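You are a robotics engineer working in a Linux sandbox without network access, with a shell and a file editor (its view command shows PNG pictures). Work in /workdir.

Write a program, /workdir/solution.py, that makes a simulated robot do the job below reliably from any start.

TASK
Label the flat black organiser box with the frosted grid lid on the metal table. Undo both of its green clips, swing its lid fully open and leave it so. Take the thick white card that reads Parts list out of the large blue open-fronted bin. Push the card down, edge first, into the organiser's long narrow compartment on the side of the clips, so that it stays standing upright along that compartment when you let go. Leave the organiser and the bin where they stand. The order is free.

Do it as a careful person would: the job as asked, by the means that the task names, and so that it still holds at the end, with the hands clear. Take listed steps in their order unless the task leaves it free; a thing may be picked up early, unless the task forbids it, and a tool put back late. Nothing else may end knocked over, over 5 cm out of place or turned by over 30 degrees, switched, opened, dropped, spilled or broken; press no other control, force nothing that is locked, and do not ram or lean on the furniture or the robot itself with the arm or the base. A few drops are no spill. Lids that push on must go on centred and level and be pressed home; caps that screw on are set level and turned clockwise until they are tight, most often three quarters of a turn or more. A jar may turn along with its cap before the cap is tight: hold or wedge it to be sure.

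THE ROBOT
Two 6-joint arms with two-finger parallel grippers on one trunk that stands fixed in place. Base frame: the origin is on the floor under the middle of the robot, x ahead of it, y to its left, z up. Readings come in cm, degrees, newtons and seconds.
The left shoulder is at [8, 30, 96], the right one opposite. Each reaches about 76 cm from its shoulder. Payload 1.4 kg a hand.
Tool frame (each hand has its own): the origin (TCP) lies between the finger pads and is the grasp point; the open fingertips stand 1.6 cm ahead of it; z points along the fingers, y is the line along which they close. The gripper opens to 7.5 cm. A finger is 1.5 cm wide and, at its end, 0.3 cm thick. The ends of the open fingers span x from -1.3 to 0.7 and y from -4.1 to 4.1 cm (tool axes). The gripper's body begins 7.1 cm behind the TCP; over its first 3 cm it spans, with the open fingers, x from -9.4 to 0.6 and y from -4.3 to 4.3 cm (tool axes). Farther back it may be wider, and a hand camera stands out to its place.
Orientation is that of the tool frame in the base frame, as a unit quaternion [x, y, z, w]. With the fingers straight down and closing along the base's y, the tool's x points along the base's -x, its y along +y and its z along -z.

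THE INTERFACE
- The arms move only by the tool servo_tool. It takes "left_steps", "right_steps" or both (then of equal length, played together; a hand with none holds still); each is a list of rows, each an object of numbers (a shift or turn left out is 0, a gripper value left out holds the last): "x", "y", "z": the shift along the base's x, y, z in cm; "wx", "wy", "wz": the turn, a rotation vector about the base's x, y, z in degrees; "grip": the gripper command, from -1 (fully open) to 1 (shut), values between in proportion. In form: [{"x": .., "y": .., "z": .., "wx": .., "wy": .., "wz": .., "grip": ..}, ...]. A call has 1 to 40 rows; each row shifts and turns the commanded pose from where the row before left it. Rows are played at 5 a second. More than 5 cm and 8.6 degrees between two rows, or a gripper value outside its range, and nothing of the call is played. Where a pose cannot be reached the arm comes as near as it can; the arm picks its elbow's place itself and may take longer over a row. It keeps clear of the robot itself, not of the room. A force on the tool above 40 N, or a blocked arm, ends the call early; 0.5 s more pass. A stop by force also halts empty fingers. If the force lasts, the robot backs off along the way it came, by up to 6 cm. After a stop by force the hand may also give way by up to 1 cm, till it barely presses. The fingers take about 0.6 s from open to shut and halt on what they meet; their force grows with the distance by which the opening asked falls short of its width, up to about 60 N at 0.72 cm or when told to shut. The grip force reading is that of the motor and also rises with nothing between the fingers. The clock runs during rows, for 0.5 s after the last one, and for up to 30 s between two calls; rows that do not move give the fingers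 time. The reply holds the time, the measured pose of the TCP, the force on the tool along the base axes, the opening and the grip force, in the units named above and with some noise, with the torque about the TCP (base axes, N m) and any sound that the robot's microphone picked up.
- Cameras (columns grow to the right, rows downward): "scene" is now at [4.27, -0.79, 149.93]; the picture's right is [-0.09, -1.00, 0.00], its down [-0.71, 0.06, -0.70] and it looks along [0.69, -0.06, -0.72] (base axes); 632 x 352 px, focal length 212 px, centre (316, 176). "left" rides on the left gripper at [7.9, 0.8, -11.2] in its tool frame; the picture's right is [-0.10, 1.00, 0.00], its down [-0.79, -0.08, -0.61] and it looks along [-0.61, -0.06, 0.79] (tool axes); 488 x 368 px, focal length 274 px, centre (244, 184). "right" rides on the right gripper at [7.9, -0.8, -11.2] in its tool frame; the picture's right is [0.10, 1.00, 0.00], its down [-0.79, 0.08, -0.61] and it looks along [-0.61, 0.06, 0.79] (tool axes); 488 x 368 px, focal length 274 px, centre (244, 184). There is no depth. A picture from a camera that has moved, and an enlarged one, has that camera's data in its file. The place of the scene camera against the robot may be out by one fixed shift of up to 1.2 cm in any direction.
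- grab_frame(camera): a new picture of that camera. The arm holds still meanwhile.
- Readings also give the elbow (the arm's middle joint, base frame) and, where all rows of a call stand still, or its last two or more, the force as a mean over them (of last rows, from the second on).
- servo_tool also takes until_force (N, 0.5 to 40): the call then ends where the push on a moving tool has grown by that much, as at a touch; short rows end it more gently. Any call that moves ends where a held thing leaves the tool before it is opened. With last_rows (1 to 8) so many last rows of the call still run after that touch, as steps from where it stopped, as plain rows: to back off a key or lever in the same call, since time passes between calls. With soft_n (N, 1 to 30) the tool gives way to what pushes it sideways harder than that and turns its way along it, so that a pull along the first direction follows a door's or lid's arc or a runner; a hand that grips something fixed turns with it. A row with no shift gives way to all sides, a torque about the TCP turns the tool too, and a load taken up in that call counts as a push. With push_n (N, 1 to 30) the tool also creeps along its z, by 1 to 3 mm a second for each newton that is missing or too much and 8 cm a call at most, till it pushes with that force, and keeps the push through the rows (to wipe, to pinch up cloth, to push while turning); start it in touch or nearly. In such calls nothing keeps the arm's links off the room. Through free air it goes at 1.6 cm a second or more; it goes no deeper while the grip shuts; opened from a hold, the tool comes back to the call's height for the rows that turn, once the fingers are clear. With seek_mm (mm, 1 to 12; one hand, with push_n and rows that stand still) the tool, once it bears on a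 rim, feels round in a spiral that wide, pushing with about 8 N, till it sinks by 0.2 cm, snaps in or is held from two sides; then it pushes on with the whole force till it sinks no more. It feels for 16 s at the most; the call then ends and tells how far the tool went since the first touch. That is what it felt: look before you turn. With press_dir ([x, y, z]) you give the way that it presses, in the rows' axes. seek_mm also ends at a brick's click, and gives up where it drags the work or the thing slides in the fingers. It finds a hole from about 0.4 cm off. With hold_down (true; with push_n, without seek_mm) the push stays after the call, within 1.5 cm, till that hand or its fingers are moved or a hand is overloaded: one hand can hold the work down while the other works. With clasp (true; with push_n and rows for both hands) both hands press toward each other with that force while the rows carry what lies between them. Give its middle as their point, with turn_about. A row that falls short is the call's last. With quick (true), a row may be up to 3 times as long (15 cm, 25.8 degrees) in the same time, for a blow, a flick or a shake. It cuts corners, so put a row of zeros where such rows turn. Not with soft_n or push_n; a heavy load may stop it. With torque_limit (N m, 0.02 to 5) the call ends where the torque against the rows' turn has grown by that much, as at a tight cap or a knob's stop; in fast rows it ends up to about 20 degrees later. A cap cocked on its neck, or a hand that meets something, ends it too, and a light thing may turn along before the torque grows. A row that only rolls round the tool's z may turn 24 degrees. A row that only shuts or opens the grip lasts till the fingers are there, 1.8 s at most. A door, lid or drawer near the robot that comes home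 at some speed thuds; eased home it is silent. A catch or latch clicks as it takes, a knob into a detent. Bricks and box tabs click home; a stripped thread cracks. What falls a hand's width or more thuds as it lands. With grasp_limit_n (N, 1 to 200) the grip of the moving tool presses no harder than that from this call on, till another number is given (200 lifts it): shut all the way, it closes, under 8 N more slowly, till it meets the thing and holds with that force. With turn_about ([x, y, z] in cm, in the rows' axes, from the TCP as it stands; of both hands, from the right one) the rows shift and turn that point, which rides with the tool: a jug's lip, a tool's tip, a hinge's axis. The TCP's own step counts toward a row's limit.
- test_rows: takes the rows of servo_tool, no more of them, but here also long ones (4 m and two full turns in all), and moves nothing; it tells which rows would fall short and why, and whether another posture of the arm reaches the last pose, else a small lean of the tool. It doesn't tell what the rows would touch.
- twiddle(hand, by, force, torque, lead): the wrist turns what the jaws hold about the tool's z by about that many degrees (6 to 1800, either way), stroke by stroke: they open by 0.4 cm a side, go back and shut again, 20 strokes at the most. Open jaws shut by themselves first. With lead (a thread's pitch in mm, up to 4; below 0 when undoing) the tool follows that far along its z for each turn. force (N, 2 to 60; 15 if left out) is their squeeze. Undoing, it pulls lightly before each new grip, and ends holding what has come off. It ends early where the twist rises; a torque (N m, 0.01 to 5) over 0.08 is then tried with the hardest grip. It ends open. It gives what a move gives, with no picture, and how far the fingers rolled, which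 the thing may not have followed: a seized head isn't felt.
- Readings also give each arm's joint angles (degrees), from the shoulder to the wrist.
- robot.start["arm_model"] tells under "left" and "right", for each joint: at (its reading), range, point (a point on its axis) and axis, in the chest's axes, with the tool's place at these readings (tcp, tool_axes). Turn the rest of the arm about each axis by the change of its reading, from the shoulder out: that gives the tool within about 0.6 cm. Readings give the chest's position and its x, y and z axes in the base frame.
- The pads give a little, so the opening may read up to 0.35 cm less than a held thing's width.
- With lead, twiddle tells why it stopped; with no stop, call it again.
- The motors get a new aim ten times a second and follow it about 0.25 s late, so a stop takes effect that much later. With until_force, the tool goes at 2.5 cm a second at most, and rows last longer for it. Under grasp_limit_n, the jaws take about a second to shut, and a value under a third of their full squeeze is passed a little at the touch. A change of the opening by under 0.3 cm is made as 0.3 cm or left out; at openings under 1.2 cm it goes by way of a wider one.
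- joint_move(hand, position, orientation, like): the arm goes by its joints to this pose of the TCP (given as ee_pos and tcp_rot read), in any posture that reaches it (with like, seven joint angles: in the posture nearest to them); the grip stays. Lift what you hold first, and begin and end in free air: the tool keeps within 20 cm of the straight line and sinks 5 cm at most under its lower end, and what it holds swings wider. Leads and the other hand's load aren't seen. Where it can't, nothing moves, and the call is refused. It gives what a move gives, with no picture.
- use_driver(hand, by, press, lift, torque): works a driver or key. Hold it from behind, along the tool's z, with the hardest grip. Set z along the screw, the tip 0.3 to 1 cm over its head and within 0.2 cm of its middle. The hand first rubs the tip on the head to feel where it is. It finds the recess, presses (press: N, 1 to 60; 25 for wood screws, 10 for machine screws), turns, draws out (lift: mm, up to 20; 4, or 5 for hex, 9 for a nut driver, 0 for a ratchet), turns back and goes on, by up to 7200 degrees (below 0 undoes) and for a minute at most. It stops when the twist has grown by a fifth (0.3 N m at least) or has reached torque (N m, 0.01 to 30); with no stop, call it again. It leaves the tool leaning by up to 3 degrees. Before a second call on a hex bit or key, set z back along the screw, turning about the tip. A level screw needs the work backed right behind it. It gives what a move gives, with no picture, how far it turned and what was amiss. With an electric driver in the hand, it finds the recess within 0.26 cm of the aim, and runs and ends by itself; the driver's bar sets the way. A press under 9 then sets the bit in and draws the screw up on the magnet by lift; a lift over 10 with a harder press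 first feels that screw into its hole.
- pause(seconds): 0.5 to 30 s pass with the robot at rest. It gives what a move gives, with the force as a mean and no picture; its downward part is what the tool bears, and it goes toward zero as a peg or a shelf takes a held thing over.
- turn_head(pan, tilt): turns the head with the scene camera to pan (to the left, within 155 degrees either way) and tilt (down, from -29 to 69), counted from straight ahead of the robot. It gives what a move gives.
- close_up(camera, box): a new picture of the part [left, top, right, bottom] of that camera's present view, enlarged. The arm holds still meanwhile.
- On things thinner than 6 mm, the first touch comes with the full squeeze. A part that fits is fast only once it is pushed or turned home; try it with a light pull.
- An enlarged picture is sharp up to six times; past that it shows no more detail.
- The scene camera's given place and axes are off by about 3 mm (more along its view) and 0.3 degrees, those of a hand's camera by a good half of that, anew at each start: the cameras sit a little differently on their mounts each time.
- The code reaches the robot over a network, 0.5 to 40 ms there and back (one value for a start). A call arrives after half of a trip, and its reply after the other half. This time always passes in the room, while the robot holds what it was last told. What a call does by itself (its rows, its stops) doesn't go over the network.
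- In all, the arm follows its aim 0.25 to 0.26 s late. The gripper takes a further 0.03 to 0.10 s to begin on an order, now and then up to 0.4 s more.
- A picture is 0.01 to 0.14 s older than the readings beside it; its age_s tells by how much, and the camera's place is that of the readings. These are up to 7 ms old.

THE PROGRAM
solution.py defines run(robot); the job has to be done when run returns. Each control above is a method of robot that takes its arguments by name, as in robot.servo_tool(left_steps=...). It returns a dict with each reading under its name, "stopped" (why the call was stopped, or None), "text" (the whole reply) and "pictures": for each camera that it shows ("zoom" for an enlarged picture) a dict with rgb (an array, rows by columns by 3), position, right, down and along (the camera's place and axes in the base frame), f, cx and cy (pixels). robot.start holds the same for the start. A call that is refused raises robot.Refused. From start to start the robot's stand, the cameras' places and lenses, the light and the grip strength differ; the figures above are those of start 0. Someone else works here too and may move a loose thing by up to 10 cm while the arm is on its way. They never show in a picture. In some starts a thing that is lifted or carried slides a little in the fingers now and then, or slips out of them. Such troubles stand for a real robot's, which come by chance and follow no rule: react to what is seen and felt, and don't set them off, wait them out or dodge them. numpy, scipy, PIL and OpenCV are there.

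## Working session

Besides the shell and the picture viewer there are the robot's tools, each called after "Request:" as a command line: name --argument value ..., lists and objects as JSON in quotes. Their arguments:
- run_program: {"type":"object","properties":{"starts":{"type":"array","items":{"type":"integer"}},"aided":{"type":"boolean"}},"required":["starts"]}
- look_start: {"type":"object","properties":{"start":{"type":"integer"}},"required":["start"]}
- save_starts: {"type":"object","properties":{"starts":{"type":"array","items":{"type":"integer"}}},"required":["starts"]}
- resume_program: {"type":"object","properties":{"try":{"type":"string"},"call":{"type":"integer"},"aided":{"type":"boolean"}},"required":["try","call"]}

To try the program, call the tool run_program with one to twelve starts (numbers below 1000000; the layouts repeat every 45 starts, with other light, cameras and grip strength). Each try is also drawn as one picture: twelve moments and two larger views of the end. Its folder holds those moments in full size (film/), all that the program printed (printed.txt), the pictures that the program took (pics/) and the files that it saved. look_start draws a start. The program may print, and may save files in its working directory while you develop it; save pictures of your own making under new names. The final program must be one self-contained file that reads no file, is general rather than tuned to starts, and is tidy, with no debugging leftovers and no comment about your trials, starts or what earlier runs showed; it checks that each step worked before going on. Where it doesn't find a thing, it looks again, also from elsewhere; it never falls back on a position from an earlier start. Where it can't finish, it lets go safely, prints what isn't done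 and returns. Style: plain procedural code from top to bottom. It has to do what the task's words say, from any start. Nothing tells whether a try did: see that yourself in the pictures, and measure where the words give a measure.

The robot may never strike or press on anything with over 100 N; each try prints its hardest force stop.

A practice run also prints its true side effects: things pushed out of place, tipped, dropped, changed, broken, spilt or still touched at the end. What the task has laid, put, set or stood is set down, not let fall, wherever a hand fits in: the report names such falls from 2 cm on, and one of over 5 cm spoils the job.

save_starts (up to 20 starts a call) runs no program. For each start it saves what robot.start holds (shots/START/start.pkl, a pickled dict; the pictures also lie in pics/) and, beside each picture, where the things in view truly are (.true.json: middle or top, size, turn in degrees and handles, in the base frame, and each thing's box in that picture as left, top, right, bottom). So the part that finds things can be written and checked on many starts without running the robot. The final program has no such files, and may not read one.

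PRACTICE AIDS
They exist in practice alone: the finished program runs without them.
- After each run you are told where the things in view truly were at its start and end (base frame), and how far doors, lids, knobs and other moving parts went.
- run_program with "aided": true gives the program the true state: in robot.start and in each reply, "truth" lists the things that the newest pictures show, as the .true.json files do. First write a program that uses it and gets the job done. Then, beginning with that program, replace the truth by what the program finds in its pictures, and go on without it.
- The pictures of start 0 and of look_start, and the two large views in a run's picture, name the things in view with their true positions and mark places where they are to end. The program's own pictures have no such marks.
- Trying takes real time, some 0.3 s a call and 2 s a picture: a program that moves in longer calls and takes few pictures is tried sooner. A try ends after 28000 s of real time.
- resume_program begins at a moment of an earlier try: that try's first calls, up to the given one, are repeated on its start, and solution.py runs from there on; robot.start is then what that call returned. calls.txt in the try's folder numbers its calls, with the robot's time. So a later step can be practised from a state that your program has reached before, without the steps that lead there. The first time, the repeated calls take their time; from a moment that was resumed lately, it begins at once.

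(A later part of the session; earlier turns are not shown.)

Request:
run_program --starts '[69,70,71,72,73,74,75,76,77,78,79,80]'

```text
start 69: the program ran to its end; ended at 198 s after 175 calls; force stops 0; side effects: none; picture: runs/043_start69/film.png
truly, at the start (base frame, cm): near organiser front clip middle [40.7, -18.0, 89.3], turned to 0.0 degrees (shut 0.0, open 75.0); near organiser rear clip middle [40.7, -2.0, 89.3], turned to 0.0 degrees (shut 0.0, open 75.0); near organiser lid middle [48.6, -10.0, 90.4], turned to -0.0 degrees (shut 0.0, open 105.0); parts manual middle [51.0, 13.9, 93.6], turned -90.0 degrees; parts organiser middle [49.0, -10.0, 87.5], turned 0.0 degrees; stacking bin middle [51.0, 22.0, 91.2], turned -90.0 degrees; front pull cord middle [68.7, -17.5, 86.1]; lid pull block middle [73.5, -16.2, 86.8], turned -90.0 degrees; rear pull cord middle [75.5, -16.0, 86.2]; waffle iron lid middle [79.5, -34.6, 92.5], turned to -0.0 degrees (shut 0.0, open 100.0); waffle iron middle [79.9, -34.6, 87.7], turned -90.0 degrees; browning dial middle [80.5, -34.6, 95.4], turned to 0.0 degrees (shut 0.0, open 240.0); cabinet latch middle [37.6, 59.7, 59.5], turned to -0.0 degrees (shut 0.0, open 90.0); round flask middle [71.8, 39.5, 91.8], turned -90.0 degrees; control cabinet door middle [38.0, 37.1, 47.0], turned to 0.0 degrees (shut 0.0, open 115.0); paper towel middle [82.8, -34.0, 85.0], its own corners [[65.8, -23.0, 85.0], [65.8, -45.0, 85.0], [99.8, -45.0, 85.0], [99.8, -23.0, 85.0]], 100% lying open
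truly, at the end (base frame, cm): near organiser front clip middle [40.0, -18.1, 87.0], turned to 75.0 degrees (shut 0.0, open 75.0); near organiser rear clip middle [39.6, -2.1, 87.0], turned to 75.0 degrees (shut 0.0, open 75.0); near organiser lid middle [59.2, -9.6, 97.8], turned to 105.0 degrees (shut 0.0, open 105.0); parts manual middle [46.1, -10.4, 93.6], turned -179.0 degrees; near organiser compartment top [45.9, -9.9, 85.4], turned 1.0 degrees; stacking bin middle [51.0, 22.0, 91.2], turned -90.0 degrees; parts organiser middle [49.6, -9.8, 87.5], turned 1.0 degrees
truly, parts that move: near organiser front clip turns from 0 (shut) to 75 (open) degrees: 0 at the start, 0 to 75 on the way, 75 at the end; near organiser rear clip turns from 0 (shut) to 75 (open) degrees: 0 at the start, 0 to 75 on the way, 75 at the end; near organiser lid turns from 0 (shut) to 105 (open) degrees: -0 at the start, -0 to 105 on the way, 105 at the end; waffle iron lid turns from 0 (shut) to 100 (open) degrees: -0 at the start, -0 to -0 on the way, -0 at the end; browning dial turns from 0 (shut) to 240 (open) degrees: 0 at the start, 0 to 0 on the way, 0 at the end; cabinet latch turns from 0 (shut) to 90 (open) degrees: -0 at the start, -0 to -0 on the way, -0 at the end; control cabinet door turns from 0 (shut) to 115 (open) degrees: 0 at the start, 0 to 0 on the way, 0 at the end
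The clips are undone, the lid is open and the card stands in the organiser.

start 70: the program ran to its end; ended at 189 s after 165 calls; force stops 0; side effects: none; picture: runs/043_start70/film.png
truly, at the start (base frame, cm): near organiser front clip middle [40.7, -13.0, 89.3], turned to 0.0 degrees (shut 0.0, open 75.0); near organiser rear clip middle [40.7, 3.0, 89.3], turned to 0.0 degrees (shut 0.0, open 75.0); near organiser lid middle [48.6, -5.0, 90.4], turned to -0.0 degrees (shut 0.0, open 105.0); parts manual middle [51.0, 18.9, 93.6], turned -90.0 degrees; stacking bin middle [51.0, 27.0, 91.2], turned -90.0 degrees; parts organiser middle [49.0, -5.0, 87.5], turned 0.0 degrees; front pull cord middle [68.7, -12.5, 86.1]; lid pull block middle [73.5, -11.2, 86.8], turned -90.0 degrees; waffle iron lid middle [79.5, -29.6, 92.5], turned to -0.0 degrees (shut 0.0, open 100.0); waffle iron middle [79.9, -29.6, 87.7], turned -90.0 degrees; rear pull cord middle [75.5, -11.0, 86.2]; browning dial middle [80.5, -29.6, 95.4], turned to 0.0 degrees (shut 0.0, open 240.0); paper towel middle [82.8, -29.0, 85.0], its own corners [[65.8, -18.0, 85.0], [65.8, -40.0, 85.0], [99.8, -40.0, 85.0], [99.8, -18.0, 85.0]], 100% lying open; round flask middle [71.8, 44.5, 91.8], turned -90.0 degrees; control cabinet door middle [38.0, 42.1, 47.0], turned to 0.0 degrees (shut 0.0, open 115.0)
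truly, at the end (base frame, cm): near organiser front clip middle [40.5, -13.1, 87.0], turned to 75.0 degrees (shut 0.0, open 75.0); near organiser rear clip middle [40.0, 2.9, 87.0], turned to 75.0 degrees (shut 0.0, open 75.0); near organiser lid middle [59.6, -4.5, 97.8], turned to 105.0 degrees (shut 0.0, open 105.0); parts manual middle [47.3, -5.9, 93.6], turned -178.0 degrees; near organiser compartment top [46.3, -4.9, 85.4], turned 2.0 degrees; stacking bin middle [51.0, 27.0, 91.2], turned -90.0 degrees; parts organiser middle [50.0, -4.8, 87.5], turned 2.0 degrees
truly, parts that move: near organiser front clip turns from 0 (shut) to 75 (open) degrees: 0 at the start, 0 to 75 on the way, 75 at the end; near organiser rear clip turns from 0 (shut) to 75 (open) degrees: 0 at the start, 0 to 75 on the way, 75 at the end; near organiser lid turns from 0 (shut) to 105 (open) degrees: -0 at the start, -0 to 105 on the way, 105 at the end; waffle iron lid turns from 0 (shut) to 100 (open) degrees: -0 at the start, -0 to -0 on the way, -0 at the end; browning dial turns from 0 (shut) to 240 (open) degrees: 0 at the start, 0 to 0 on the way, 0 at the end; control cabinet door turns from 0 (shut) to 115 (open) degrees: 0 at the start, 0 to 0 on the way, 0 at the end
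Looking again: the left hand was stopped: stopped in row 3 (left hand): the held thing left the tool; the commanded pose is now the measured one
The clips are undone, the lid is open and the card stands in the organiser.

start 71: the program ran to its end; ended at 193 s after 168 calls; force stops 0; side effects: none; picture: runs/043_start71/film.png
truly, at the start (base frame, cm): near organiser front clip middle [45.7, -23.0, 89.3], turned to 0.0 degrees (shut 0.0, open 75.0); near organiser rear clip middle [45.7, -7.0, 89.3], turned to 0.0 degrees (shut 0.0, open 75.0); near organiser lid middle [53.6, -15.0, 90.4], turned to -0.0 degrees (shut 0.0, open 105.0); parts manual middle [56.0, 8.9, 93.6], turned -90.0 degrees; parts organiser middle [54.0, -15.0, 87.5], turned 0.0 degrees; stacking bin middle [56.0, 17.0, 91.2], turned -90.0 degrees; front pull cord middle [73.7, -22.5, 86.1]; lid pull block middle [78.5, -21.2, 86.8], turned -90.0 degrees; cabinet latch middle [42.6, 54.7, 59.5], turned to -0.0 degrees (shut 0.0, open 90.0); rear pull cord middle [80.5, -21.0, 86.2]; control cabinet door middle [43.0, 32.1, 47.0], turned to 0.0 degrees (shut 0.0, open 115.0)
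truly, at the end (base frame, cm): near organiser front clip middle [44.7, -23.1, 87.0], turned to 75.0 degrees (shut 0.0, open 75.0); near organiser rear clip middle [44.4, -7.1, 87.0], turned to 75.0 degrees (shut 0.0, open 75.0); near organiser lid middle [63.9, -14.7, 97.8], turned to 105.0 degrees (shut 0.0, open 105.0); parts manual middle [50.9, -15.5, 93.6], turned -179.0 degrees; near organiser compartment top [50.7, -15.0, 85.4], turned 1.0 degrees; stacking bin middle [56.0, 17.0, 91.2], turned -90.0 degrees; parts organiser middle [54.4, -14.9, 87.5], turned 1.0 degrees
truly, parts that move: near organiser front clip turns from 0 (shut) to 75 (open) degrees: 0 at the start, 0 to 75 on the way, 75 at the end; near organiser rear clip turns from 0 (shut) to 75 (open) degrees: 0 at the start, 0 to 75 on the way, 75 at the end; near organiser lid turns from 0 (shut) to 105 (open) degrees: -0 at the start, -0 to 105 on the way, 105 at the end; cabinet latch turns from 0 (shut) to 90 (open) degrees: -0 at the start, -0 to -0 on the way, -0 at the end; control cabinet door turns from 0 (shut) to 115 (open) degrees: 0 at the start, 0 to 0 on the way, 0 at the end; waffle iron lid turns from 0 (shut) to 100 (open) degrees: -0 at the start, -0 to -0 on the way, -0 at the end; browning dial turns from 0 (shut) to 240 (open) degrees: 0 at the start, 0 to 0 on the way, 0 at the end
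The clips are undone, the lid is open and the card stands in the organiser.

start 72: the program ran to its end; ended at 194 s after 171 calls; force stops 0; side effects: none; picture: runs/043_start72/film.png
truly, at the start (base frame, cm): near organiser front clip middle [45.7, -18.0, 89.3], turned to 0.0 degrees (shut 0.0, open 75.0); near organiser rear clip middle [45.7, -2.0, 89.3], turned to 0.0 degrees (shut 0.0, open 75.0); near organiser lid middle [53.6, -10.0, 90.4], turned to -0.0 degrees (shut 0.0, open 105.0); parts manual middle [56.0, 13.9, 93.6], turned -90.0 degrees; near organiser compartment top [50.3, -10.0, 85.4], turned 0.0 degrees; parts organiser middle [54.0, -10.0, 87.5], turned 0.0 degrees; stacking bin middle [56.0, 22.0, 91.2], turned -90.0 degrees; front pull cord middle [73.7, -17.5, 86.1]; lid pull block middle [78.5, -16.2, 86.8], turned -90.0 degrees; cabinet latch middle [42.6, 59.7, 59.5], turned to -0.0 degrees (shut 0.0, open 90.0); rear pull cord middle [80.5, -16.0, 86.2]; control cabinet door middle [43.0, 37.1, 47.0], turned to 0.0 degrees (shut 0.0, open 115.0)
truly, at the end (base frame, cm): near organiser front clip middle [45.3, -18.3, 87.0], turned to 75.0 degrees (shut 0.0, open 75.0); near organiser rear clip middle [44.8, -2.3, 87.0], turned to 75.0 degrees (shut 0.0, open 75.0); near organiser lid middle [64.4, -9.6, 97.8], turned to 105.0 degrees (shut 0.0, open 105.0); parts manual middle [51.6, -10.7, 93.6], turned -178.0 degrees; near organiser compartment top [51.2, -10.1, 85.4], turned 2.0 degrees; stacking bin middle [56.0, 22.0, 91.2], turned -90.0 degrees; parts organiser middle [54.9, -10.0, 87.5], turned 2.0 degrees
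truly, parts that move: near organiser front clip turns from 0 (shut) to 75 (open) degrees: 0 at the start, 0 to 75 on the way, 75 at the end; near organiser rear clip turns from 0 (shut) to 75 (open) degrees: 0 at the start, 0 to 75 on the way, 75 at the end; near organiser lid turns from 0 (shut) to 105 (open) degrees: -0 at the start, -0 to 105 on the way, 105 at the end; cabinet latch turns from 0 (shut) to 90 (open) degrees: -0 at the start, -0 to -0 on the way, -0 at the end; control cabinet door turns from 0 (shut) to 115 (open) degrees: 0 at the start, 0 to 0 on the way, 0 at the end; waffle iron lid turns from 0 (shut) to 100 (open) degrees: -0 at the start, -0 to -0 on the way, -0 at the end; browning dial turns from 0 (shut) to 240 (open) degrees: 0 at the start, 0 to 0 on the way, 0 at the end
The clips are undone, the lid is open and the card stands in the organiser.

start 73: the program ran to its end; ended at 196 s after 169 calls; force stops 0; side effects: none; picture: runs/043_start73/film.png
truly, at the start (base frame, cm): near organiser front clip middle [50.7, -18.0, 89.3], turned to 0.0 degrees (shut 0.0, open 75.0); near organiser rear clip middle [50.7, -2.0, 89.3], turned to 0.0 degrees (shut 0.0, open 75.0); near organiser lid middle [58.6, -10.0, 90.4], turned to -0.0 degrees (shut 0.0, open 105.0); parts manual middle [61.0, 13.9, 93.6], turned -90.0 degrees; near organiser compartment top [55.3, -10.0, 85.4], turned 0.0 degrees; stacking bin middle [61.0, 22.0, 91.2], turned -90.0 degrees; parts organiser middle [59.0, -10.0, 87.5], turned 0.0 degrees; front pull cord middle [78.7, -17.5, 86.1]; cabinet latch middle [47.6, 59.7, 59.5], turned to -0.0 degrees (shut 0.0, open 90.0); control cabinet door middle [48.0, 37.1, 47.0],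 turned to 0.0 degrees (shut 0.0, open 115.0); round flask middle [81.8, 39.5, 91.8], turned -90.0 degrees
truly, at the end (base frame, cm): near organiser front clip middle [50.0, -18.1, 87.0], turned to 75.0 degrees (shut 0.0, open 75.0); near organiser rear clip middle [49.6, -2.1, 87.0], turned to 75.0 degrees (shut 0.0, open 75.0); near organiser lid middle [69.2, -9.6, 97.8], turned to 105.0 degrees (shut 0.0, open 105.0); parts manual middle [56.1, -10.4, 93.6], turned -178.0 degrees; near organiser compartment top [56.0, -10.0, 85.4], turned 1.0 degrees; stacking bin middle [61.0, 22.0, 91.2], turned -90.0 degrees
truly, parts that move: near organiser front clip turns from 0 (shut) to 75 (open) degrees: 0 at the start, 0 to 75 on the way, 75 at the end; near organiser rear clip turns from 0 (shut) to 75 (open) degrees: 0 at the start, 0 to 75 on the way, 75 at the end; near organiser lid turns from 0 (shut) to 105 (open) degrees: -0 at the start, -0 to 105 on the way, 105 at the end; cabinet latch turns from 0 (shut) to 90 (open) degrees: -0 at the start, -0 to -0 on the way, -0 at the end; control cabinet door turns from 0 (shut) to 115 (open) degrees: 0 at the start, 0 to 0 on the way, 0 at the end; waffle iron lid turns from 0 (shut) to 100 (open) degrees: -0 at the start, -0 to -0 on the way, -0 at the end; browning dial turns from 0 (shut) to 240 (open) degrees: 0 at the start, 0 to 0 on the way, 0 at the end
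The clips are undone, the lid is open and the card stands in the organiser.

start 74: the program ran to its end; ended at 187 s after 167 calls; force stops 0; side effects: none; picture: runs/043_start74/film.png
truly, at the start (base frame, cm): near organiser front clip middle [40.7, -18.0, 89.3], turned to 0.0 degrees (shut 0.0, open 75.0); near organiser rear clip middle [40.7, -2.0, 89.3], turned to 0.0 degrees (shut 0.0, open 75.0); near organiser lid middle [48.6, -10.0, 90.4], turned to -0.0 degrees (shut 0.0, open 105.0); parts manual middle [51.0, 13.9, 93.6], turned -90.0 degrees; parts organiser middle [49.0, -10.0, 87.5], turned 0.0 degrees; stacking bin middle [51.0, 22.0, 91.2], turned -90.0 degrees; front pull cord middle [68.7, -17.5, 86.1]; lid pull block middle [73.5, -16.2, 86.8], turned -90.0 degrees; rear pull cord middle [75.5, -16.0, 86.2]; waffle iron lid middle [79.5, -34.6, 92.5], turned to -0.0 degrees (shut 0.0, open 100.0); waffle iron middle [79.9, -34.6, 87.7], turned -90.0 degrees; browning dial middle [80.5, -34.6, 95.4], turned to 0.0 degrees (shut 0.0, open 240.0); cabinet latch middle [37.6, 59.7, 59.5], turned to -0.0 degrees (shut 0.0, open 90.0); round flask middle [71.8, 39.5, 91.8], turned -90.0 degrees; control cabinet door middle [38.0, 37.1, 47.0], turned to 0.0 degrees (shut 0.0, open 115.0); paper towel middle [82.8, -34.0, 85.0], its own corners [[65.8, -23.0, 85.0], [65.8, -45.0, 85.0], [99.8, -45.0, 85.0], [99.8, -23.0, 85.0]], 100% lying open
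truly, at the end (base frame, cm): near organiser front clip middle [39.8, -18.1, 87.0], turned to 75.0 degrees (shut 0.0, open 75.0); near organiser rear clip middle [39.4, -2.1, 87.0], turned to 75.0 degrees (shut 0.0, open 75.0); near organiser lid middle [59.0, -9.7, 97.8], turned to 105.0 degrees (shut 0.0, open 105.0); parts manual middle [45.9, -10.6, 93.6], turned -179.0 degrees; near organiser compartment top [45.7, -10.0, 85.4], turned 1.0 degrees; stacking bin middle [51.0, 22.0, 91.2], turned -90.0 degrees; parts organiser middle [49.4, -9.9, 87.5], turned 1.0 degrees
truly, parts that move: near organiser front clip turns from 0 (shut) to 75 (open) degrees: 0 at the start, 0 to 75 on the way, 75 at the end; near organiser rear clip turns from 0 (shut) to 75 (open) degrees: 0 at the start, 0 to 75 on the way, 75 at the end; near organiser lid turns from 0 (shut) to 105 (open) degrees: -0 at the start, -0 to 105 on the way, 105 at the end; waffle iron lid turns from 0 (shut) to 100 (open) degrees: -0 at the start, -0 to -0 on the way, -0 at the end; browning dial turns from 0 (shut) to 240 (open) degrees: 0 at the start, 0 to 0 on the way, 0 at the end; cabinet latch turns from 0 (shut) to 90 (open) degrees: -0 at the start, -0 to -0 on the way, -0 at the end; control cabinet door turns from 0 (shut) to 115 (open) degrees: 0 at the start, 0 to 0 on the way, 0 at the end
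The clips are undone, the lid is open and the card stands in the organiser.

start 75: the program ran to its end; ended at 195 s after 175 calls; force stops 0; side effects: none; picture: runs/043_start75/film.png
truly, at the start (base frame, cm): near organiser front clip middle [40.7, -13.0, 89.3], turned to 0.0 degrees (shut 0.0, open 75.0); near organiser rear clip middle [40.7, 3.0, 89.3], turned to 0.0 degrees (shut 0.0, open 75.0); near organiser lid middle [48.6, -5.0, 90.4], turned to -0.0 degrees (shut 0.0, open 105.0); parts manual middle [51.0, 18.9, 93.6], turned -90.0 degrees; stacking bin middle [51.1, 27.0, 91.2], turned -90.0 degrees; parts organiser middle [49.0, -5.0, 87.5], turned 0.0 degrees; front pull cord middle [68.7, -12.5, 86.1]; lid pull block middle [73.5, -11.2, 86.8], turned -90.0 degrees; waffle iron lid middle [79.5, -29.6, 92.5], turned to -0.0 degrees (shut 0.0, open 100.0); waffle iron middle [79.9, -29.6, 87.7], turned -90.0 degrees; rear pull cord middle [75.5, -11.0, 86.2]; browning dial middle [80.5, -29.6, 95.4], turned to 0.0 degrees (shut 0.0, open 240.0); paper towel middle [82.8, -29.0, 85.0], its own corners [[65.8, -18.0, 85.0], [65.8, -40.0, 85.0], [99.8, -40.0, 85.0], [99.8, -18.0, 85.0]], 100% lying open; round flask middle [71.8, 44.5, 91.8], turned -90.0 degrees; control cabinet door middle [38.0, 42.1, 47.0], turned to 0.0 degrees (shut 0.0, open 115.0)
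truly, at the end (base frame, cm): near organiser front clip middle [39.9, -13.1, 87.0], turned to 75.0 degrees (shut 0.0, open 75.0); near organiser rear clip middle [39.9, 2.9, 87.0], turned to 75.0 degrees (shut 0.0, open 75.0); near organiser lid middle [59.3, -5.2, 97.8], turned to 105.0 degrees (shut 0.0, open 105.0); parts manual middle [46.3, -5.8, 93.6], turned 180.0 degrees; near organiser compartment top [46.0, -5.1, 85.4], turned 0.0 degrees; stacking bin middle [51.1, 27.0, 91.2], turned -90.0 degrees; parts organiser middle [49.7, -5.2, 87.5], turned 0.0 degrees
truly, parts that move: near organiser front clip turns from 0 (shut) to 75 (open) degrees: 0 at the start, 0 to 75 on the way, 75 at the end; near organiser rear clip turns from 0 (shut) to 75 (open) degrees: 0 at the start, 0 to 75 on the way, 75 at the end; near organiser lid turns from 0 (shut) to 105 (open) degrees: -0 at the start, -0 to 105 on the way, 105 at the end; waffle iron lid turns from 0 (shut) to 100 (open) degrees: -0 at the start, -0 to -0 on the way, -0 at the end; browning dial turns from 0 (shut) to 240 (open) degrees: 0 at the start, 0 to 0 on the way, 0 at the end; control cabinet door turns from 0 (shut) to 115 (open) degrees: 0 at the start, 0 to 0 on the way, 0 at the end
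The clips are undone, the lid is open and the card stands in the organiser.

start 76: the program ran to its end; ended at 202 s after 175 calls; force stops 0; side effects: none; picture: runs/043_start76/film.png
truly, at the start (base frame, cm): near organiser front clip middle [45.7, -23.0, 89.3], turned to 0.0 degrees (shut 0.0, open 75.0); near organiser rear clip middle [45.7, -7.0, 89.3], turned to 0.0 degrees (shut 0.0, open 75.0); near organiser lid middle [53.6, -15.0, 90.4], turned to -0.0 degrees (shut 0.0, open 105.0); parts manual middle [56.0, 8.9, 93.6], turned -90.0 degrees; parts organiser middle [54.0, -15.0, 87.5], turned 0.0 degrees; stacking bin middle [56.0, 17.0, 91.2], turned -90.0 degrees; front pull cord middle [73.7, -22.5, 86.1]; lid pull block middle [78.5, -21.2, 86.8], turned -90.0 degrees; cabinet latch middle [42.6, 54.7, 59.5], turned to -0.0 degrees (shut 0.0, open 90.0); rear pull cord middle [80.5, -21.0, 86.2]; control cabinet door middle [43.0, 32.1, 47.0], turned to 0.0 degrees (shut 0.0, open 115.0)
truly, at the end (base frame, cm): near organiser front clip middle [45.0, -23.0, 87.0], turned to 75.0 degrees (shut 0.0, open 75.0); near organiser rear clip middle [44.5, -7.0, 87.0], turned to 75.0 degrees (shut 0.0, open 75.0); near organiser lid middle [64.1, -14.5, 97.8], turned to 105.0 degrees (shut 0.0, open 105.0); parts manual middle [51.0, -15.4, 93.6], turned -179.0 degrees; near organiser compartment top [50.9, -14.9, 85.4], turned 2.0 degrees; parts organiser middle [54.6, -14.7, 87.5], turned 2.0 degrees; stacking bin middle [56.0, 17.0, 91.2], turned -90.0 degrees
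truly, parts that move: near organiser front clip turns from 0 (shut) to 75 (open) degrees: 0 at the start, 0 to 75 on the way, 75 at the end; near organiser rear clip turns from 0 (shut) to 75 (open) degrees: 0 at the start, 0 to 75 on the way, 75 at the end; near organiser lid turns from 0 (shut) to 105 (open) degrees: -0 at the start, -0 to 105 on the way, 105 at the end; cabinet latch turns from 0 (shut) to 90 (open) degrees: -0 at the start, -0 to -0 on the way, -0 at the end; control cabinet door turns from 0 (shut) to 115 (open) degrees: 0 at the start, 0 to 0 on the way, 0 at the end; waffle iron lid turns from 0 (shut) to 100 (open) degrees: -0 at the start, -0 to -0 on the way, -0 at the end; browning dial turns from 0 (shut) to 240 (open) degrees: 0 at the start, 0 to 0 on the way, 0 at the end
The clips are undone, the lid is open and the card stands in the organiser.

start 77: the program ran to its end; ended at 194 s after 168 calls; force stops 0; side effects: none; picture: runs/043_start77/film.png
truly, at the start (base frame, cm): near organiser front clip middle [45.7, -18.0, 89.3], turned to 0.0 degrees (shut 0.0, open 75.0); near organiser rear clip middle [45.7, -2.0, 89.3], turned to 0.0 degrees (shut 0.0, open 75.0); near organiser lid middle [53.6, -10.0, 90.4], turned to -0.0 degrees (shut 0.0, open 105.0); parts manual middle [56.0, 13.9, 93.6], turned -90.0 degrees; near organiser compartment top [50.3, -10.0, 85.4], turned 0.0 degrees; parts organiser middle [54.0, -10.0, 87.5], turned 0.0 degrees; stacking bin middle [56.0, 22.0, 91.2], turned -90.0 degrees; front pull cord middle [73.7, -17.5, 86.1]; lid pull block middle [78.5, -16.2, 86.8], turned -90.0 degrees; rear pull cord middle [80.5, -16.0, 86.2]; cabinet latch middle [42.6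, 59.7, 59.5], turned to -0.0 degrees (shut 0.0, open 90.0); control cabinet door middle [43.0, 37.1, 47.0], turned to 0.0 degrees (shut 0.0, open 115.0)
truly, at the end (base frame, cm): near organiser front clip middle [44.8, -18.2, 87.0], turned to 75.0 degrees (shut 0.0, open 75.0); near organiser rear clip middle [44.4, -2.2, 87.0], turned to 75.0 degrees (shut 0.0, open 75.0); near organiser lid middle [64.0, -9.8, 97.8], turned to 105.0 degrees (shut 0.0, open 105.0); parts manual middle [50.7, -10.7, 93.6], turned -179.0 degrees; near organiser compartment top [50.7, -10.1, 85.4], turned 1.0 degrees; stacking bin middle [56.0, 22.0, 91.2], turned -90.0 degrees; parts organiser middle [54.4, -10.0, 87.5], turned 1.0 degrees
truly, parts that move: near organiser front clip turns from 0 (shut) to 75 (open) degrees: 0 at the start, 0 to 75 on the way, 75 at the end; near organiser rear clip turns from 0 (shut) to 75 (open) degrees: 0 at the start, 0 to 75 on the way, 75 at the end; near organiser lid turns from 0 (shut) to 105 (open) degrees: -0 at the start, -0 to 105 on the way, 105 at the end; cabinet latch turns from 0 (shut) to 90 (open) degrees: -0 at the start, -0 to -0 on the way, -0 at the end; control cabinet door turns from 0 (shut) to 115 (open) degrees: 0 at the start, 0 to 0 on the way, 0 at the end; waffle iron lid turns from 0 (shut) to 100 (open) degrees: -0 at the start, -0 to -0 on the way, -0 at the end; browning dial turns from 0 (shut) to 240 (open) degrees: 0 at the start, 0 to 0 on the way, 0 at the end
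The clips are undone, the lid is open and the card stands in the organiser.

start 78: the program ran to its end; ended at 206 s after 174 calls; force stops 0; side effects: none; picture: runs/043_start78/film.png
truly, at the start (base frame, cm): near organiser front clip middle [50.7, -18.0, 89.3], turned to 0.0 degrees (shut 0.0, open 75.0); near organiser rear clip middle [50.7, -2.0, 89.3], turned to 0.0 degrees (shut 0.0, open 75.0); near organiser lid middle [58.6, -10.0, 90.4], turned to -0.0 degrees (shut 0.0, open 105.0); parts manual middle [61.0, 13.9, 93.6], turned -90.0 degrees; near organiser compartment top [55.3, -10.0, 85.4], turned 0.0 degrees; stacking bin middle [61.0, 22.0, 91.2], turned -90.0 degrees; parts organiser middle [59.0, -10.0, 87.5], turned 0.0 degrees; front pull cord middle [78.7, -17.5, 86.1]; cabinet latch middle [47.6, 59.7, 59.5], turned to -0.0 degrees (shut 0.0, open 90.0); control cabinet door middle [48.0, 37.1, 47.0], turned to 0.0 degrees (shut 0.0, open 115.0); round flask middle [81.8, 39.5, 91.8], turned -90.0 degrees
truly, at the end (base frame, cm): near organiser front clip middle [50.3, -18.3, 87.0], turned to 75.0 degrees (shut 0.0, open 75.0); near organiser rear clip middle [49.7, -2.3, 87.0], turned to 75.0 degrees (shut 0.0, open 75.0); near organiser lid middle [69.3, -9.5, 97.8], turned to 105.0 degrees (shut 0.0, open 105.0); parts manual middle [56.0, -10.4, 93.6], turned -178.0 degrees; near organiser compartment top [56.1, -10.0, 85.4], turned 2.0 degrees; stacking bin middle [61.0, 22.0, 91.2], turned -90.0 degrees
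truly, parts that move: near organiser front clip turns from 0 (shut) to 75 (open) degrees: 0 at the start, 0 to 75 on the way, 75 at the end; near organiser rear clip turns from 0 (shut) to 75 (open) degrees: 0 at the start, 0 to 75 on the way, 75 at the end; near organiser lid turns from 0 (shut) to 105 (open) degrees: -0 at the start, -0 to 105 on the way, 105 at the end; cabinet latch turns from 0 (shut) to 90 (open) degrees: -0 at the start, -0 to -0 on the way, -0 at the end; control cabinet door turns from 0 (shut) to 115 (open) degrees: 0 at the start, 0 to 0 on the way, 0 at the end; waffle iron lid turns from 0 (shut) to 100 (open) degrees: -0 at the start, -0 to -0 on the way, -0 at the end; browning dial turns from 0 (shut) to 240 (open) degrees: 0 at the start, 0 to 0 on the way, 0 at the end
The clips are undone, the lid is open and the card stands in the organiser.

start 79: the program ran to its end; ended at 194 s after 174 calls; force stops 0; side effects: none; picture: runs/043_start79/film.png
truly, at the start (base frame, cm): near organiser front clip middle [40.7, -18.0, 89.3], turned to 0.0 degrees (shut 0.0, open 75.0); near organiser rear clip middle [40.7, -2.0, 89.3], turned to 0.0 degrees (shut 0.0, open 75.0); near organiser lid middle [48.6, -10.0, 90.4], turned to -0.0 degrees (shut 0.0, open 105.0); parts manual middle [51.0, 13.9, 93.6], turned -90.0 degrees; parts organiser middle [49.0, -10.0, 87.5], turned 0.0 degrees; stacking bin middle [51.0, 22.0, 91.2], turned -90.0 degrees; front pull cord middle [68.7, -17.5, 86.1]; lid pull block middle [73.5, -16.2, 86.8], turned -90.0 degrees; rear pull cord middle [75.5, -16.0, 86.2]; waffle iron lid middle [79.5, -34.6, 92.5], turned to -0.0 degrees (shut 0.0, open 100.0); waffle iron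 middle [79.9, -34.6, 87.7], turned -90.0 degrees; browning dial middle [80.5, -34.6, 95.4], turned to 0.0 degrees (shut 0.0, open 240.0); cabinet latch middle [37.6, 59.7, 59.5], turned to -0.0 degrees (shut 0.0, open 90.0); round flask middle [71.8, 39.5, 91.8], turned -90.0 degrees; control cabinet door middle [38.0, 37.1, 47.0], turned to 0.0 degrees (shut 0.0, open 115.0); paper towel middle [82.8, -34.0, 85.0], its own corners [[65.8, -23.0, 85.0], [65.8, -45.0, 85.0], [99.8, -45.0, 85.0], [99.8, -23.0, 85.0]], 100% lying open
truly, at the end (base frame, cm): near organiser front clip middle [39.8, -18.0, 87.0], turned to 75.0 degrees (shut 0.0, open 75.0); near organiser rear clip middle [39.6, -2.0, 87.0], turned to 75.0 degrees (shut 0.0, open 75.0); near organiser lid middle [59.1, -9.9, 97.8], turned to 105.0 degrees (shut 0.0, open 105.0); parts manual middle [46.0, -10.6, 93.6], turned -179.0 degrees; near organiser compartment top [45.8, -10.0, 85.4], turned 1.0 degrees; stacking bin middle [51.0, 22.0, 91.2], turned -90.0 degrees; parts organiser middle [49.5, -10.0, 87.5], turned 1.0 degrees
truly, parts that move: near organiser front clip turns from 0 (shut) to 75 (open) degrees: 0 at the start, 0 to 75 on the way, 75 at the end; near organiser rear clip turns from 0 (shut) to 75 (open) degrees: 0 at the start, 0 to 75 on the way, 75 at the end; near organiser lid turns from 0 (shut) to 105 (open) degrees: -0 at the start, -0 to 105 on the way, 105 at the end; waffle iron lid turns from 0 (shut) to 100 (open) degrees: -0 at the start, -0 to -0 on the way, -0 at the end; browning dial turns from 0 (shut) to 240 (open) degrees: 0 at the start, 0 to 0 on the way, 0 at the end; cabinet latch turns from 0 (shut) to 90 (open) degrees: -0 at the start, -0 to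 -0 on the way, -0 at the end; control cabinet door turns from 0 (shut) to 115 (open) degrees: 0 at the start, 0 to 0 on the way, 0 at the end
The clips are undone, the lid is open and the card stands in the organiser.

start 80: the program ran to its end; ended at 200 s after 172 calls; force stops 0; side effects: none; picture: runs/043_start80/film.png
truly, at the start (base frame, cm): near organiser front clip middle [45.7, -23.0, 89.3], turned to 0.0 degrees (shut 0.0, open 75.0); near organiser rear clip middle [45.7, -7.0, 89.3], turned to 0.0 degrees (shut 0.0, open 75.0); near organiser lid middle [53.6, -15.0, 90.4], turned to -0.0 degrees (shut 0.0, open 105.0); parts manual middle [56.0, 8.9, 93.6], turned -90.0 degrees; parts organiser middle [54.0, -15.0, 87.5], turned 0.0 degrees; stacking bin middle [56.0, 17.0, 91.2], turned -90.0 degrees; front pull cord middle [73.7, -22.5, 86.1]; lid pull block middle [78.5, -21.2, 86.8], turned -90.0 degrees; cabinet latch middle [42.6, 54.7, 59.5], turned to -0.0 degrees (shut 0.0, open 90.0); rear pull cord middle [80.5, -21.0, 86.2]; control cabinet door middle [43.0, 32.1, 47.0], turned to 0.0 degrees (shut 0.0, open 115.0)
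truly, at the end (base frame, cm): near organiser front clip middle [44.8, -23.1, 87.0], turned to 75.0 degrees (shut 0.0, open 75.0); near organiser rear clip middle [44.4, -7.1, 87.0], turned to 75.0 degrees (shut 0.0, open 75.0); near organiser lid middle [64.0, -14.6, 97.8], turned to 105.0 degrees (shut 0.0, open 105.0); parts manual middle [50.5, -15.2, 93.6], turned -179.0 degrees; near organiser compartment top [50.7, -14.9, 85.4], turned 1.0 degrees; stacking bin middle [56.0, 17.0, 91.2], turned -90.0 degrees; parts organiser middle [54.4, -14.8, 87.5], turned 1.0 degrees
truly, parts that move: near organiser front clip turns from 0 (shut) to 75 (open) degrees: 0 at the start, 0 to 75 on the way, 75 at the end; near organiser rear clip turns from 0 (shut) to 75 (open) degrees: 0 at the start, 0 to 75 on the way, 75 at the end; near organiser lid turns from 0 (shut) to 105 (open) degrees: -0 at the start, -0 to 105 on the way, 105 at the end; cabinet latch turns from 0 (shut) to 90 (open) degrees: -0 at the start, -0 to -0 on the way, -0 at the end; control cabinet door turns from 0 (shut) to 115 (open) degrees: 0 at the start, 0 to 0 on the way, 0 at the end; waffle iron lid turns from 0 (shut) to 100 (open) degrees: -0 at the start, -0 to -0 on the way, -0 at the end; browning dial turns from 0 (shut) to 240 (open) degrees: 0 at the start, 0 to 0 on the way, 0 at the end
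The clips are undone, the lid is open and the card stands in the organiser.
```

```bash
cd /workdir/runs/043_start70; ls . film pics | head -80; tail -22 calls.txt | cut -c1-260
```

```text
.:
calls.txt
film
film.png
pics
printed.txt
solution.py

film:
00_0s.png
01_11s.png
02_28s.png
03_52s.png
04_64s.png
05_80s.png
06_100s.png
07_119s.png
08_134s.png
09_153s.png
10_177s.png
11_189s.png

pics:
000_left.json
000_left.png
000_right.json
000_right.png
000_scene.json
000_scene.png
005_scene.json
005_scene.png
006_zoom.json
006_zoom.png
017_left.json
017_left.png
030_left.json
030_left.png
069_scene.json
069_scene.png
070_zoom.json
070_zoom.png
081_right.json
081_right.png
093_right.json
093_right.png
124_scene.json
124_scene.png
125_zoom.json
125_zoom.png
131_right.json
131_right.png
134_right.json
134_right.png
156_scene.json
156_scene.png
157_zoom.json
157_zoom.png
158_scene.json
158_scene.png
159_zoom.json
159_zoom.png
164_left.json
164_left.png
167_left.json
167_left.png
181_scene.json
181_scene.png
182_zoom.json
182_zoom.png
191_scene.json
191_scene.png
192_zoom.json
192_zoom.png
144 161.9 s servo_tool
145 163.7 s servo_tool
146 164.4 s servo_tool
147 165.5 s servo_tool
148 167.2 s servo_tool
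149 168.2 s servo_tool
150 170.3 s servo_tool
151 172.3 s servo_tool
152 175.1 s servo_tool
153 175.8 s servo_tool
154 177.3 s pause
155 177.3 s grab_frame
156 177.4 s close_up
157 179.2 s servo_tool
158 180.1 s servo_tool
159 181.0 s servo_tool
160 182.2 s servo_tool
161 183.9 s servo_tool
162 185.6 s servo_tool
163 188.9 s servo_tool
164 188.9 s grab_frame
165 189.0 s close_up
```

View /workdir/runs/043_start70/film.png

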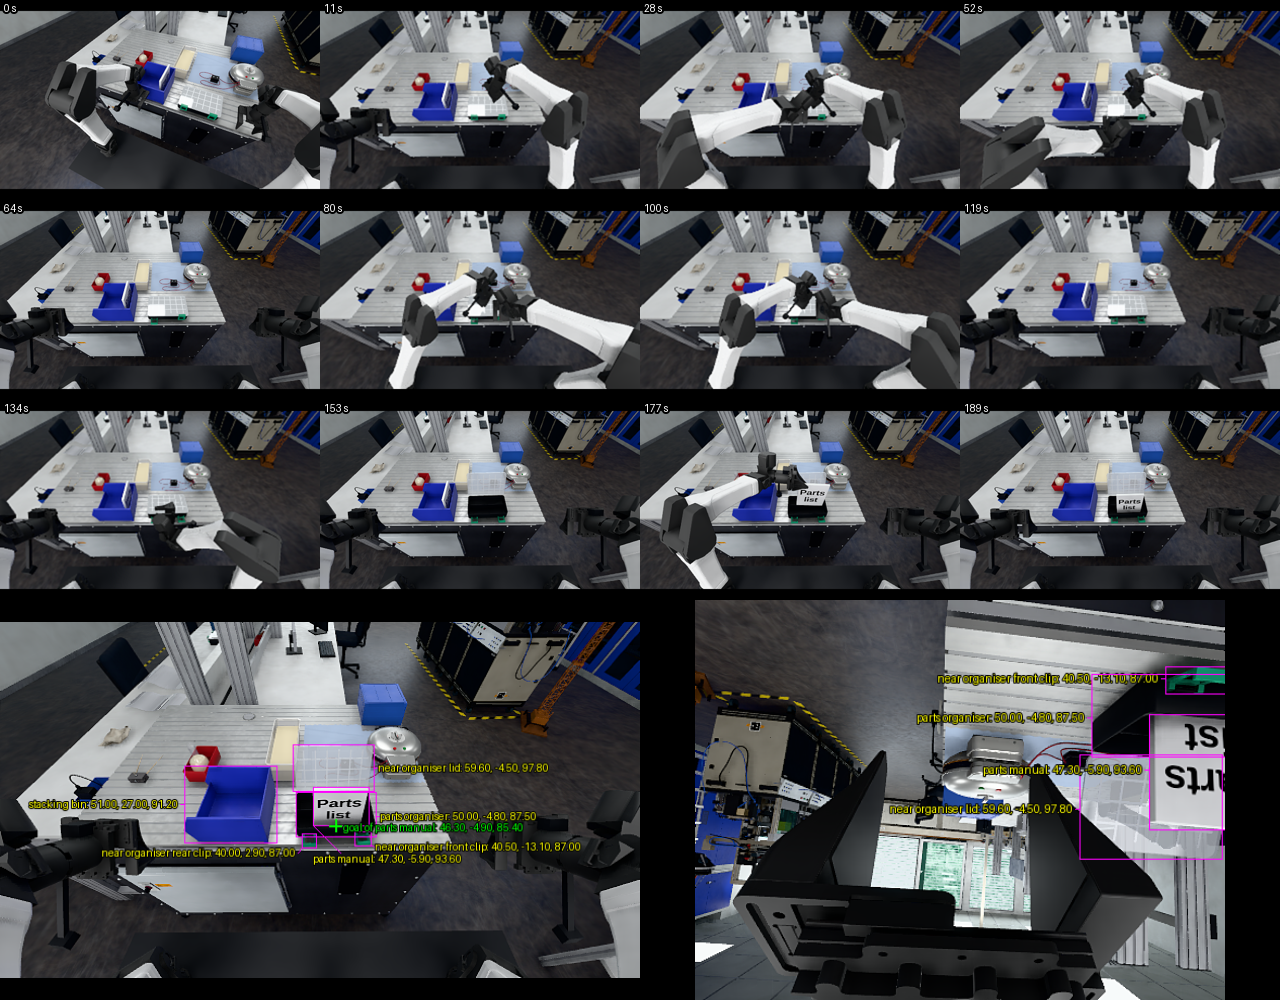

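```bash
cd /workdir; ls dev; ls runs | tr '\n' ' '; echo; grep -l -i "drop" runs/*/solution.py | head -20; for d in runs/03[0-5]_*; do echo "$d: $(grep END $d/trace.txt | sed 's/.*card//')  $(tail -1 $d/printed.txt | cut -c1-100)"; done
```

```text
cal.py
cal1.py
cal2.py
cliplast.py
dbg.py
e1.py
e2.py
e3.py
e4.py
e5.py
e6.py
e7.py
force_drop.py
force_fail.py
k2.py
k3.py
k4.py
k5.py
k6.py
k7.py
kin.py
last.sh
lib.py
logs.py
mont.py
p1.py
parts.py
probe.py
slides.py
sol.py
sol_021.py
sol_027.py
sol_029.py
sum.sh
t1.py
t10.py
t2.py
t3.py
t4.py
t5.py
t6.py
t7.py
t8.py
t9.py
vis.py
002_start1 005_start0 006_start0 007_start0 008_start0 009_start0 010_start0 011_start0 012_start0 013_start0 014_start0 015_start0 016_start0 017_start0 018_start0 019_start0 020_start1 020_start2 020_start3 020_start4 021_start1 021_start3 021_start4 022_start10 022_start11 022_start3 022_start5 022_start6 022_start7 022_start8 022_start9 023_start8 024_start12 024_start13 024_start14 024_start15 024_start16 024_start17 024_start18 024_start19 024_start20 024_start21 024_start6 024_start8 025_start16 026_start16 027_start16 027_start6 028_start12 028_start13 028_start14 028_start15 028_start17 028_start8 029_start14 029_start15 029_start8 030_start14 031_start45 031_start46 031_start47 031_start48 031_start49 031_start50 032_start51 032_start52 032_start53 032_start54 032_start55 032_start56 032_start57 032_start58 032_start59 032_start60 032_start61 032_start62 033_start51 034_start14 034_start17 034_start6 035_start14 035_start17 035_start3 035_start6 036_start22 036_start23 036_start24 036_start25 036_start26 036_start6 037_start6 038_start23 039_start6 040_start23 041_start23 042_start63 042_start64 042_start65 042_start66 042_start67 042_start68 043_start69 043_start70 043_start71 043_start72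 043_start73 043_start74 043_start75 043_start76 043_start77 043_start78 043_start79 043_start80 
runs/008_start0/solution.py
runs/009_start0/solution.py
runs/010_start0/solution.py
runs/011_start0/solution.py
runs/012_start0/solution.py
runs/013_start0/solution.py
runs/014_start0/solution.py
runs/015_start0/solution.py
runs/016_start0/solution.py
runs/017_start0/solution.py
runs/018_start0/solution.py
runs/019_start0/solution.py
runs/034_start14/solution.py
runs/034_start17/solution.py
runs/034_start6/solution.py
runs/030_start14:  [46.2, -10.4, 93.6] -179.0 0 [85.4, 101.9]  The clips are undone, the lid is open and the card stands in the organiser.
runs/031_start45:   181 END   The clips are undone, the lid is open and the card stands in the organiser.
runs/031_start46:   183 END   The clips are undone, the lid is open and the card stands in the organiser.
runs/031_start47:   206 END   The clips are undone, the lid is open and the card stands in the organiser.
runs/031_start48:   179 END   The clips are undone, the lid is open and the card stands in the organiser.
runs/031_start49:   176 END   The clips are undone, the lid is open and the card stands in the organiser.
runs/031_start50:   176 END   The clips are undone, the lid is open and the card stands in the organiser.
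runs/032_start51:   213 END   Not done: undo the clips, open the lid, stand the card in the organiser (no tries are left).
runs/032_start52:   201 END   The clips are undone, the lid is open and the card stands in the organiser.
runs/032_start53:   188 END   The clips are undone, the lid is open and the card stands in the organiser.
runs/032_start54:   180 END   The clips are undone, the lid is open and the card stands in the organiser.
runs/032_start55:   172 END   The clips are undone, the lid is open and the card stands in the organiser.
runs/032_start56:   175 END   The clips are undone, the lid is open and the card stands in the organiser.
runs/032_start57:   246 END   Not done: stand the card in the organiser (no tries are left).
runs/032_start58:   183 END   The clips are undone, the lid is open and the card stands in the organiser.
runs/032_start59:   170 END   The clips are undone, the lid is open and the card stands in the organiser.
runs/032_start60:   173 END   The clips are undone, the lid is open and the card stands in the organiser.
runs/032_start61:   184 END   The clips are undone, the lid is open and the card stands in the organiser.
runs/032_start62:   176 END   The clips are undone, the lid is open and the card stands in the organiser.
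runs/033_start51:  [51.1, -15.8, 93.6] 180.0 0 [85.4, 101.9]  The clips are undone, the lid is open and the card stands in the organiser.
runs/034_start14:  [3.8, -44.3, 0.6] 4.0 90 [0.0, 1.2]  Not done: stand the card in the organiser (no tries are left).
runs/034_start17:  [51.1, -9.7, 93.6] 180.0 0 [85.4, 101.9]  The clips are undone, the lid is open and the card stands in the organiser.
runs/034_start6:  [54.2, -15.1, 90.6] 180.0 56 [85.4, 95.7]  Not done: stand the card in the organiser (no tries are left).
runs/035_start14:  [46.3, -10.5, 93.6] -178.0 0 [85.4, 101.9]  The clips are undone, the lid is open and the card stands in the organiser.
runs/035_start17:  [50.9, -10.3, 93.6] -180.0 0 [85.4, 101.9]  The clips are undone, the lid is open and the card stands in the organiser.
runs/035_start3:  [55.0, -10.3, 93.6] -180.0 0 [85.4, 101.9]  The clips are undone, the lid is open and the card stands in the organiser.
runs/035_start6:  [50.8, -15.6, 93.6] 179.0 0 [85.4, 101.9]  The clips are undone, the lid is open and the card stands in the organiser.
```

```bash
cd /workdir; cat dev/force_drop.py; tail -30 runs/034_start6/trace.txt | cut -c1-200; grep -n -B6 -A8 "left the tool" runs/032_start57/trace.txt | cut -c1-170 | tail -50
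```

```text
_lc=lift_card; CNT=[0]
def lift_card(robot):
    CNT[0]+=1
    if CNT[0]<=2:
        position, axes = tool("left")
        sag, sag_turn = give_for(robot, "left", [0, 0, CARD_WEIGHT])
        shift(robot, "left", sag + [0, 0, 2], sag_turn, step=0.7)
        for height in (4, (7,11)[CNT[0]-1]):
            move(robot, "left", position + [0, 0, height], axes, step=1.5)
        grip(robot,'left',1.6); robot.pause(seconds=1); grip(robot,'left',0)
        raise RuntimeError('forced')
    return _lc(robot)
  152    . [52.02, 7.75, 102.42] 5.49 | card [56.0, 8.9, 93.6] -90.0 0 [85.4, 101.9]
  154    . [52.31, 7.6, 102.61] 5.49 | card [56.0, 8.9, 93.6] -90.0 0 [85.4, 101.9]
  154    . [52.32, 7.59, 102.63] 1.15 | card [56.0, 8.0, 93.7] -94.0 1 [85.4, 101.9]
  156    . [52.51, 7.49, 103.92] 1.15 | card [56.0, 7.9, 94.7] -94.0 2 [86.3, 103.1]
  157    . [52.51, 7.33, 106.61] 1.15 | card [56.2, 7.8, 97.4] -94.0 1 [89.2, 105.7]
  158    . [52.47, 7.61, 119.4] 1.15 | card [56.2, 7.8, 110.3] -94.0 1 [102.0, 118.6]
  161    . [51.54, -6.42, 115.63] 1.15 | card [51.3, -8.7, 105.3] 178.0 13 [96.7, 113.9]
  164    . [50.72, -12.32, 108.54] 1.15 | card [50.8, -14.0, 100.0] 176.0 8 [91.6, 108.4]
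  166    . [51.22, -12.49, 107.72] 1.15 | card [51.3, -14.2, 99.2] 177.0 8 [90.8, 107.6]
  167    . [51.3, -12.58, 107.94] 1.57 | card [54.2, -15.1, 90.6] 180.0 56 [85.4, 95.7]
  168    . [51.36, -12.56, 108.37] 0.0 | card [54.2, -15.1, 90.6] 180.0 56 [85.4, 95.7]
  170    . [51.31, -12.61, 108.49] 1.79 | card [54.2, -15.1, 90.6] 180.0 56 [85.4, 95.7]
  171    . [51.38, -12.61, 108.58] 2.6 | card [54.2, -15.1, 90.6] 180.0 56 [85.4, 95.7]
  172    . [51.38, -12.61, 108.59] 7.5 | card [54.2, -15.1, 90.6] 180.0 56 [85.4, 95.7]
  173 NOTE ['let_go'] left hand out of reach, approached as far as the arm can: row 4 (row 4: the arm is stretched; short by 0.5 cm and 0.0 degrees)
  173    . [51.21, -12.41, 113.93] 7.5 | card [54.2, -15.1, 90.6] 180.0 56 [85.4, 95.7]
  174 PRINT Looking again: forced
  180 find_organiser [ 54.57 -14.7   85.32] -0.4 [70.91 75.02] | org [54.1, -15.2, 87.5] 0.0 0 clips 71.5 75.0 lid 105.0
  180 stance [-4.96 -0.55 -0.74] [-10.    39.25 -18.65] | card [54.2, -15.1, 90.6] 180.0 56 [85.4, 95.7]
  186 PRINT Looking again: no card was found standing in the bin
  188 find_organiser [ 54.54 -14.7   85.37] -0.5 [71.58 75.  ] | org [54.1, -15.2, 87.5] 0.0 0 clips 71.5 75.0 lid 105.0
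  188 stance [-4.91 -0.55 -0.75] [-10.04  38.63 -18.61] | card [54.2, -15.1, 90.6] 180.0 56 [85.4, 95.7]
  194 PRINT Looking again: no card was found standing in the bin
  196 find_organiser [ 54.54 -14.7   85.33] -0.4 [71.52 75.88] | org [54.1, -15.2, 87.5] 0.0 0 clips 71.5 75.0 lid 105.0
  196 stance [-5.05 -0.54 -0.58] [-10.31  38.83 -19.16] | card [54.2, -15.1, 90.6] 180.0 56 [85.4, 95.7]
  201 PRINT Looking again: no card was found standing in the bin
  203 find_organiser [ 54.54 -14.7   85.37] -0.4 [71.77 75.49] | org [54.1, -15.2, 87.5] 0.0 0 clips 71.5 75.0 lid 105.0
  203 stance [-4.94 -0.54 -0.77] [ -9.88  39.21 -18.39] | card [54.2, -15.1, 90.6] 180.0 56 [85.4, 95.7]
  203 PRINT Not done: stand the card in the organiser (no tries are left).
  203 END | org [54.1, -15.2, 87.5] 0.0 0 clips 71.5 75.0 lid 105.0 bin [56.0, 17.0, 91.2] -90.0 card [54.2, -15.1, 90.6] 180.0 56 [85.4, 95.7]
13-   66 sight right greenness [-1.44  0.45  1.1   3.44 -2.92 -1.72] 0.98
14-   73    , right 0 2.5  [-1.8, -0.6, 2.7]
15-   74    , right 4 3.5  [5.2, 1.4, 2.5]
16-   75    , right 6 4.5  [5.2, 0.3, 1.7]
17-   76    , right 8 5.5  [9.2, 0.9, 2.9]
18-   77    , right 32 2  [6.2, 0.3, 2.3]
--
66-  182 sight left blueness [0.11 0.31 0.01 2.61 1.01 0.95] 0.99
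67-  182    . [44.75, 14.15, 101.19] 5.49 
68-  183    . [52.16, 13.92, 100.11] 5.49 
69-  184    . [52.72, 13.77, 100.64] 5.49 
70-  185    . [52.76, 13.77, 100.65] 1.17 
71-  186    . [53.05, 13.63, 102.2] 1.17 
72:  188 NOTE ['lift_card'] stopped in row 2 (left hand): the held thing left the tool; the commanded pose is now the measured one
73-  188    . [53.12, 13.59, 106.78] 0.0 
74-  189    . [53.13, 13.58, 106.75] 1.79 
75-  190    . [53.13, 13.59, 106.75] 2.6 
76-  191    . [53.13, 13.59, 106.75] 7.49 
77-  192    . [53.3, 13.47, 113.88] 7.49 
78:  194 PRINT Looking again: the left hand was stopped: stopped in row 2 (left hand): the held thing left the tool; the commanded pose is now the measured one
79-  198 find_organiser [ 53.52 -10.01  85.34] -0.0 [74.55 74.54] 
80-  198 find_bin_and_card [55.54 22.19 85.34] -0.1 [54.62 13.97 85.74] [ 1.13 -0.02 -2.26] 0.83 
81-  198    . [26.8, 38.17, 103.39] 7.49 
82-  200    . [36.97, 14.39, 108.75] 7.49 
83-  202    . [41.56, 14.2, 107.6] 7.49 
84-  203    . [41.96, 14.22, 107.51] 7.49 
85-  204 confirm 86
86-  204    . [44.36, 13.94, 102.07] 7.49 
--
91-  209    . [51.85, 13.51, 100.68] 5.49 
92-  210    . [51.91, 13.47, 100.76] 1.17 
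93-  211    . [52.17, 13.34, 102.44] 1.17 
94-  213    . [51.94, 13.49, 104.86] 1.17 
95-  214    . [52.33, 13.36, 117.0] 1.17 
96-  216    . [50.43, -1.59, 115.85] 1.17 
97:  219 NOTE ['carry_card'] heard: thud stopped in row 6 (left hand): the held thing left the tool; the commanded pose is now the measured one
98-  219    . [49.96, -6.84, 111.04] 0.0 
99-  222 NOTE ['grip'] heard: thud, thud
100-  222    . [49.97, -6.83, 111.03] 1.79 
101-  223    . [49.97, -6.84, 111.03] 2.6 
102-  224    . [49.97, -6.84, 111.03] 7.49 
103-  224    . [49.78, -6.71, 119.45] 7.49 
104:  226 PRINT Looking again: the left hand was stopped: stopped in row 6 (left hand): the held thing left the tool; the commanded pose is now the measured one
105-  232 find_organiser [ 53.51 -10.    85.4 ] 0.0 [74.84 74.69] 
106-  237 PRINT Looking again: no card was found standing in the bin
107-  239 find_organiser [ 53.49 -10.    85.42] -0.0 [74.98 74.2 ] 
108-  244 PRINT Looking again: no card was found standing in the bin
109-  246 find_organiser [ 53.54 -10.01  85.33] -0.0 [74.33 74.2 ] 
110-  246 PRINT Not done: stand the card in the organiser (no tries are left).
111-  246 END 
```

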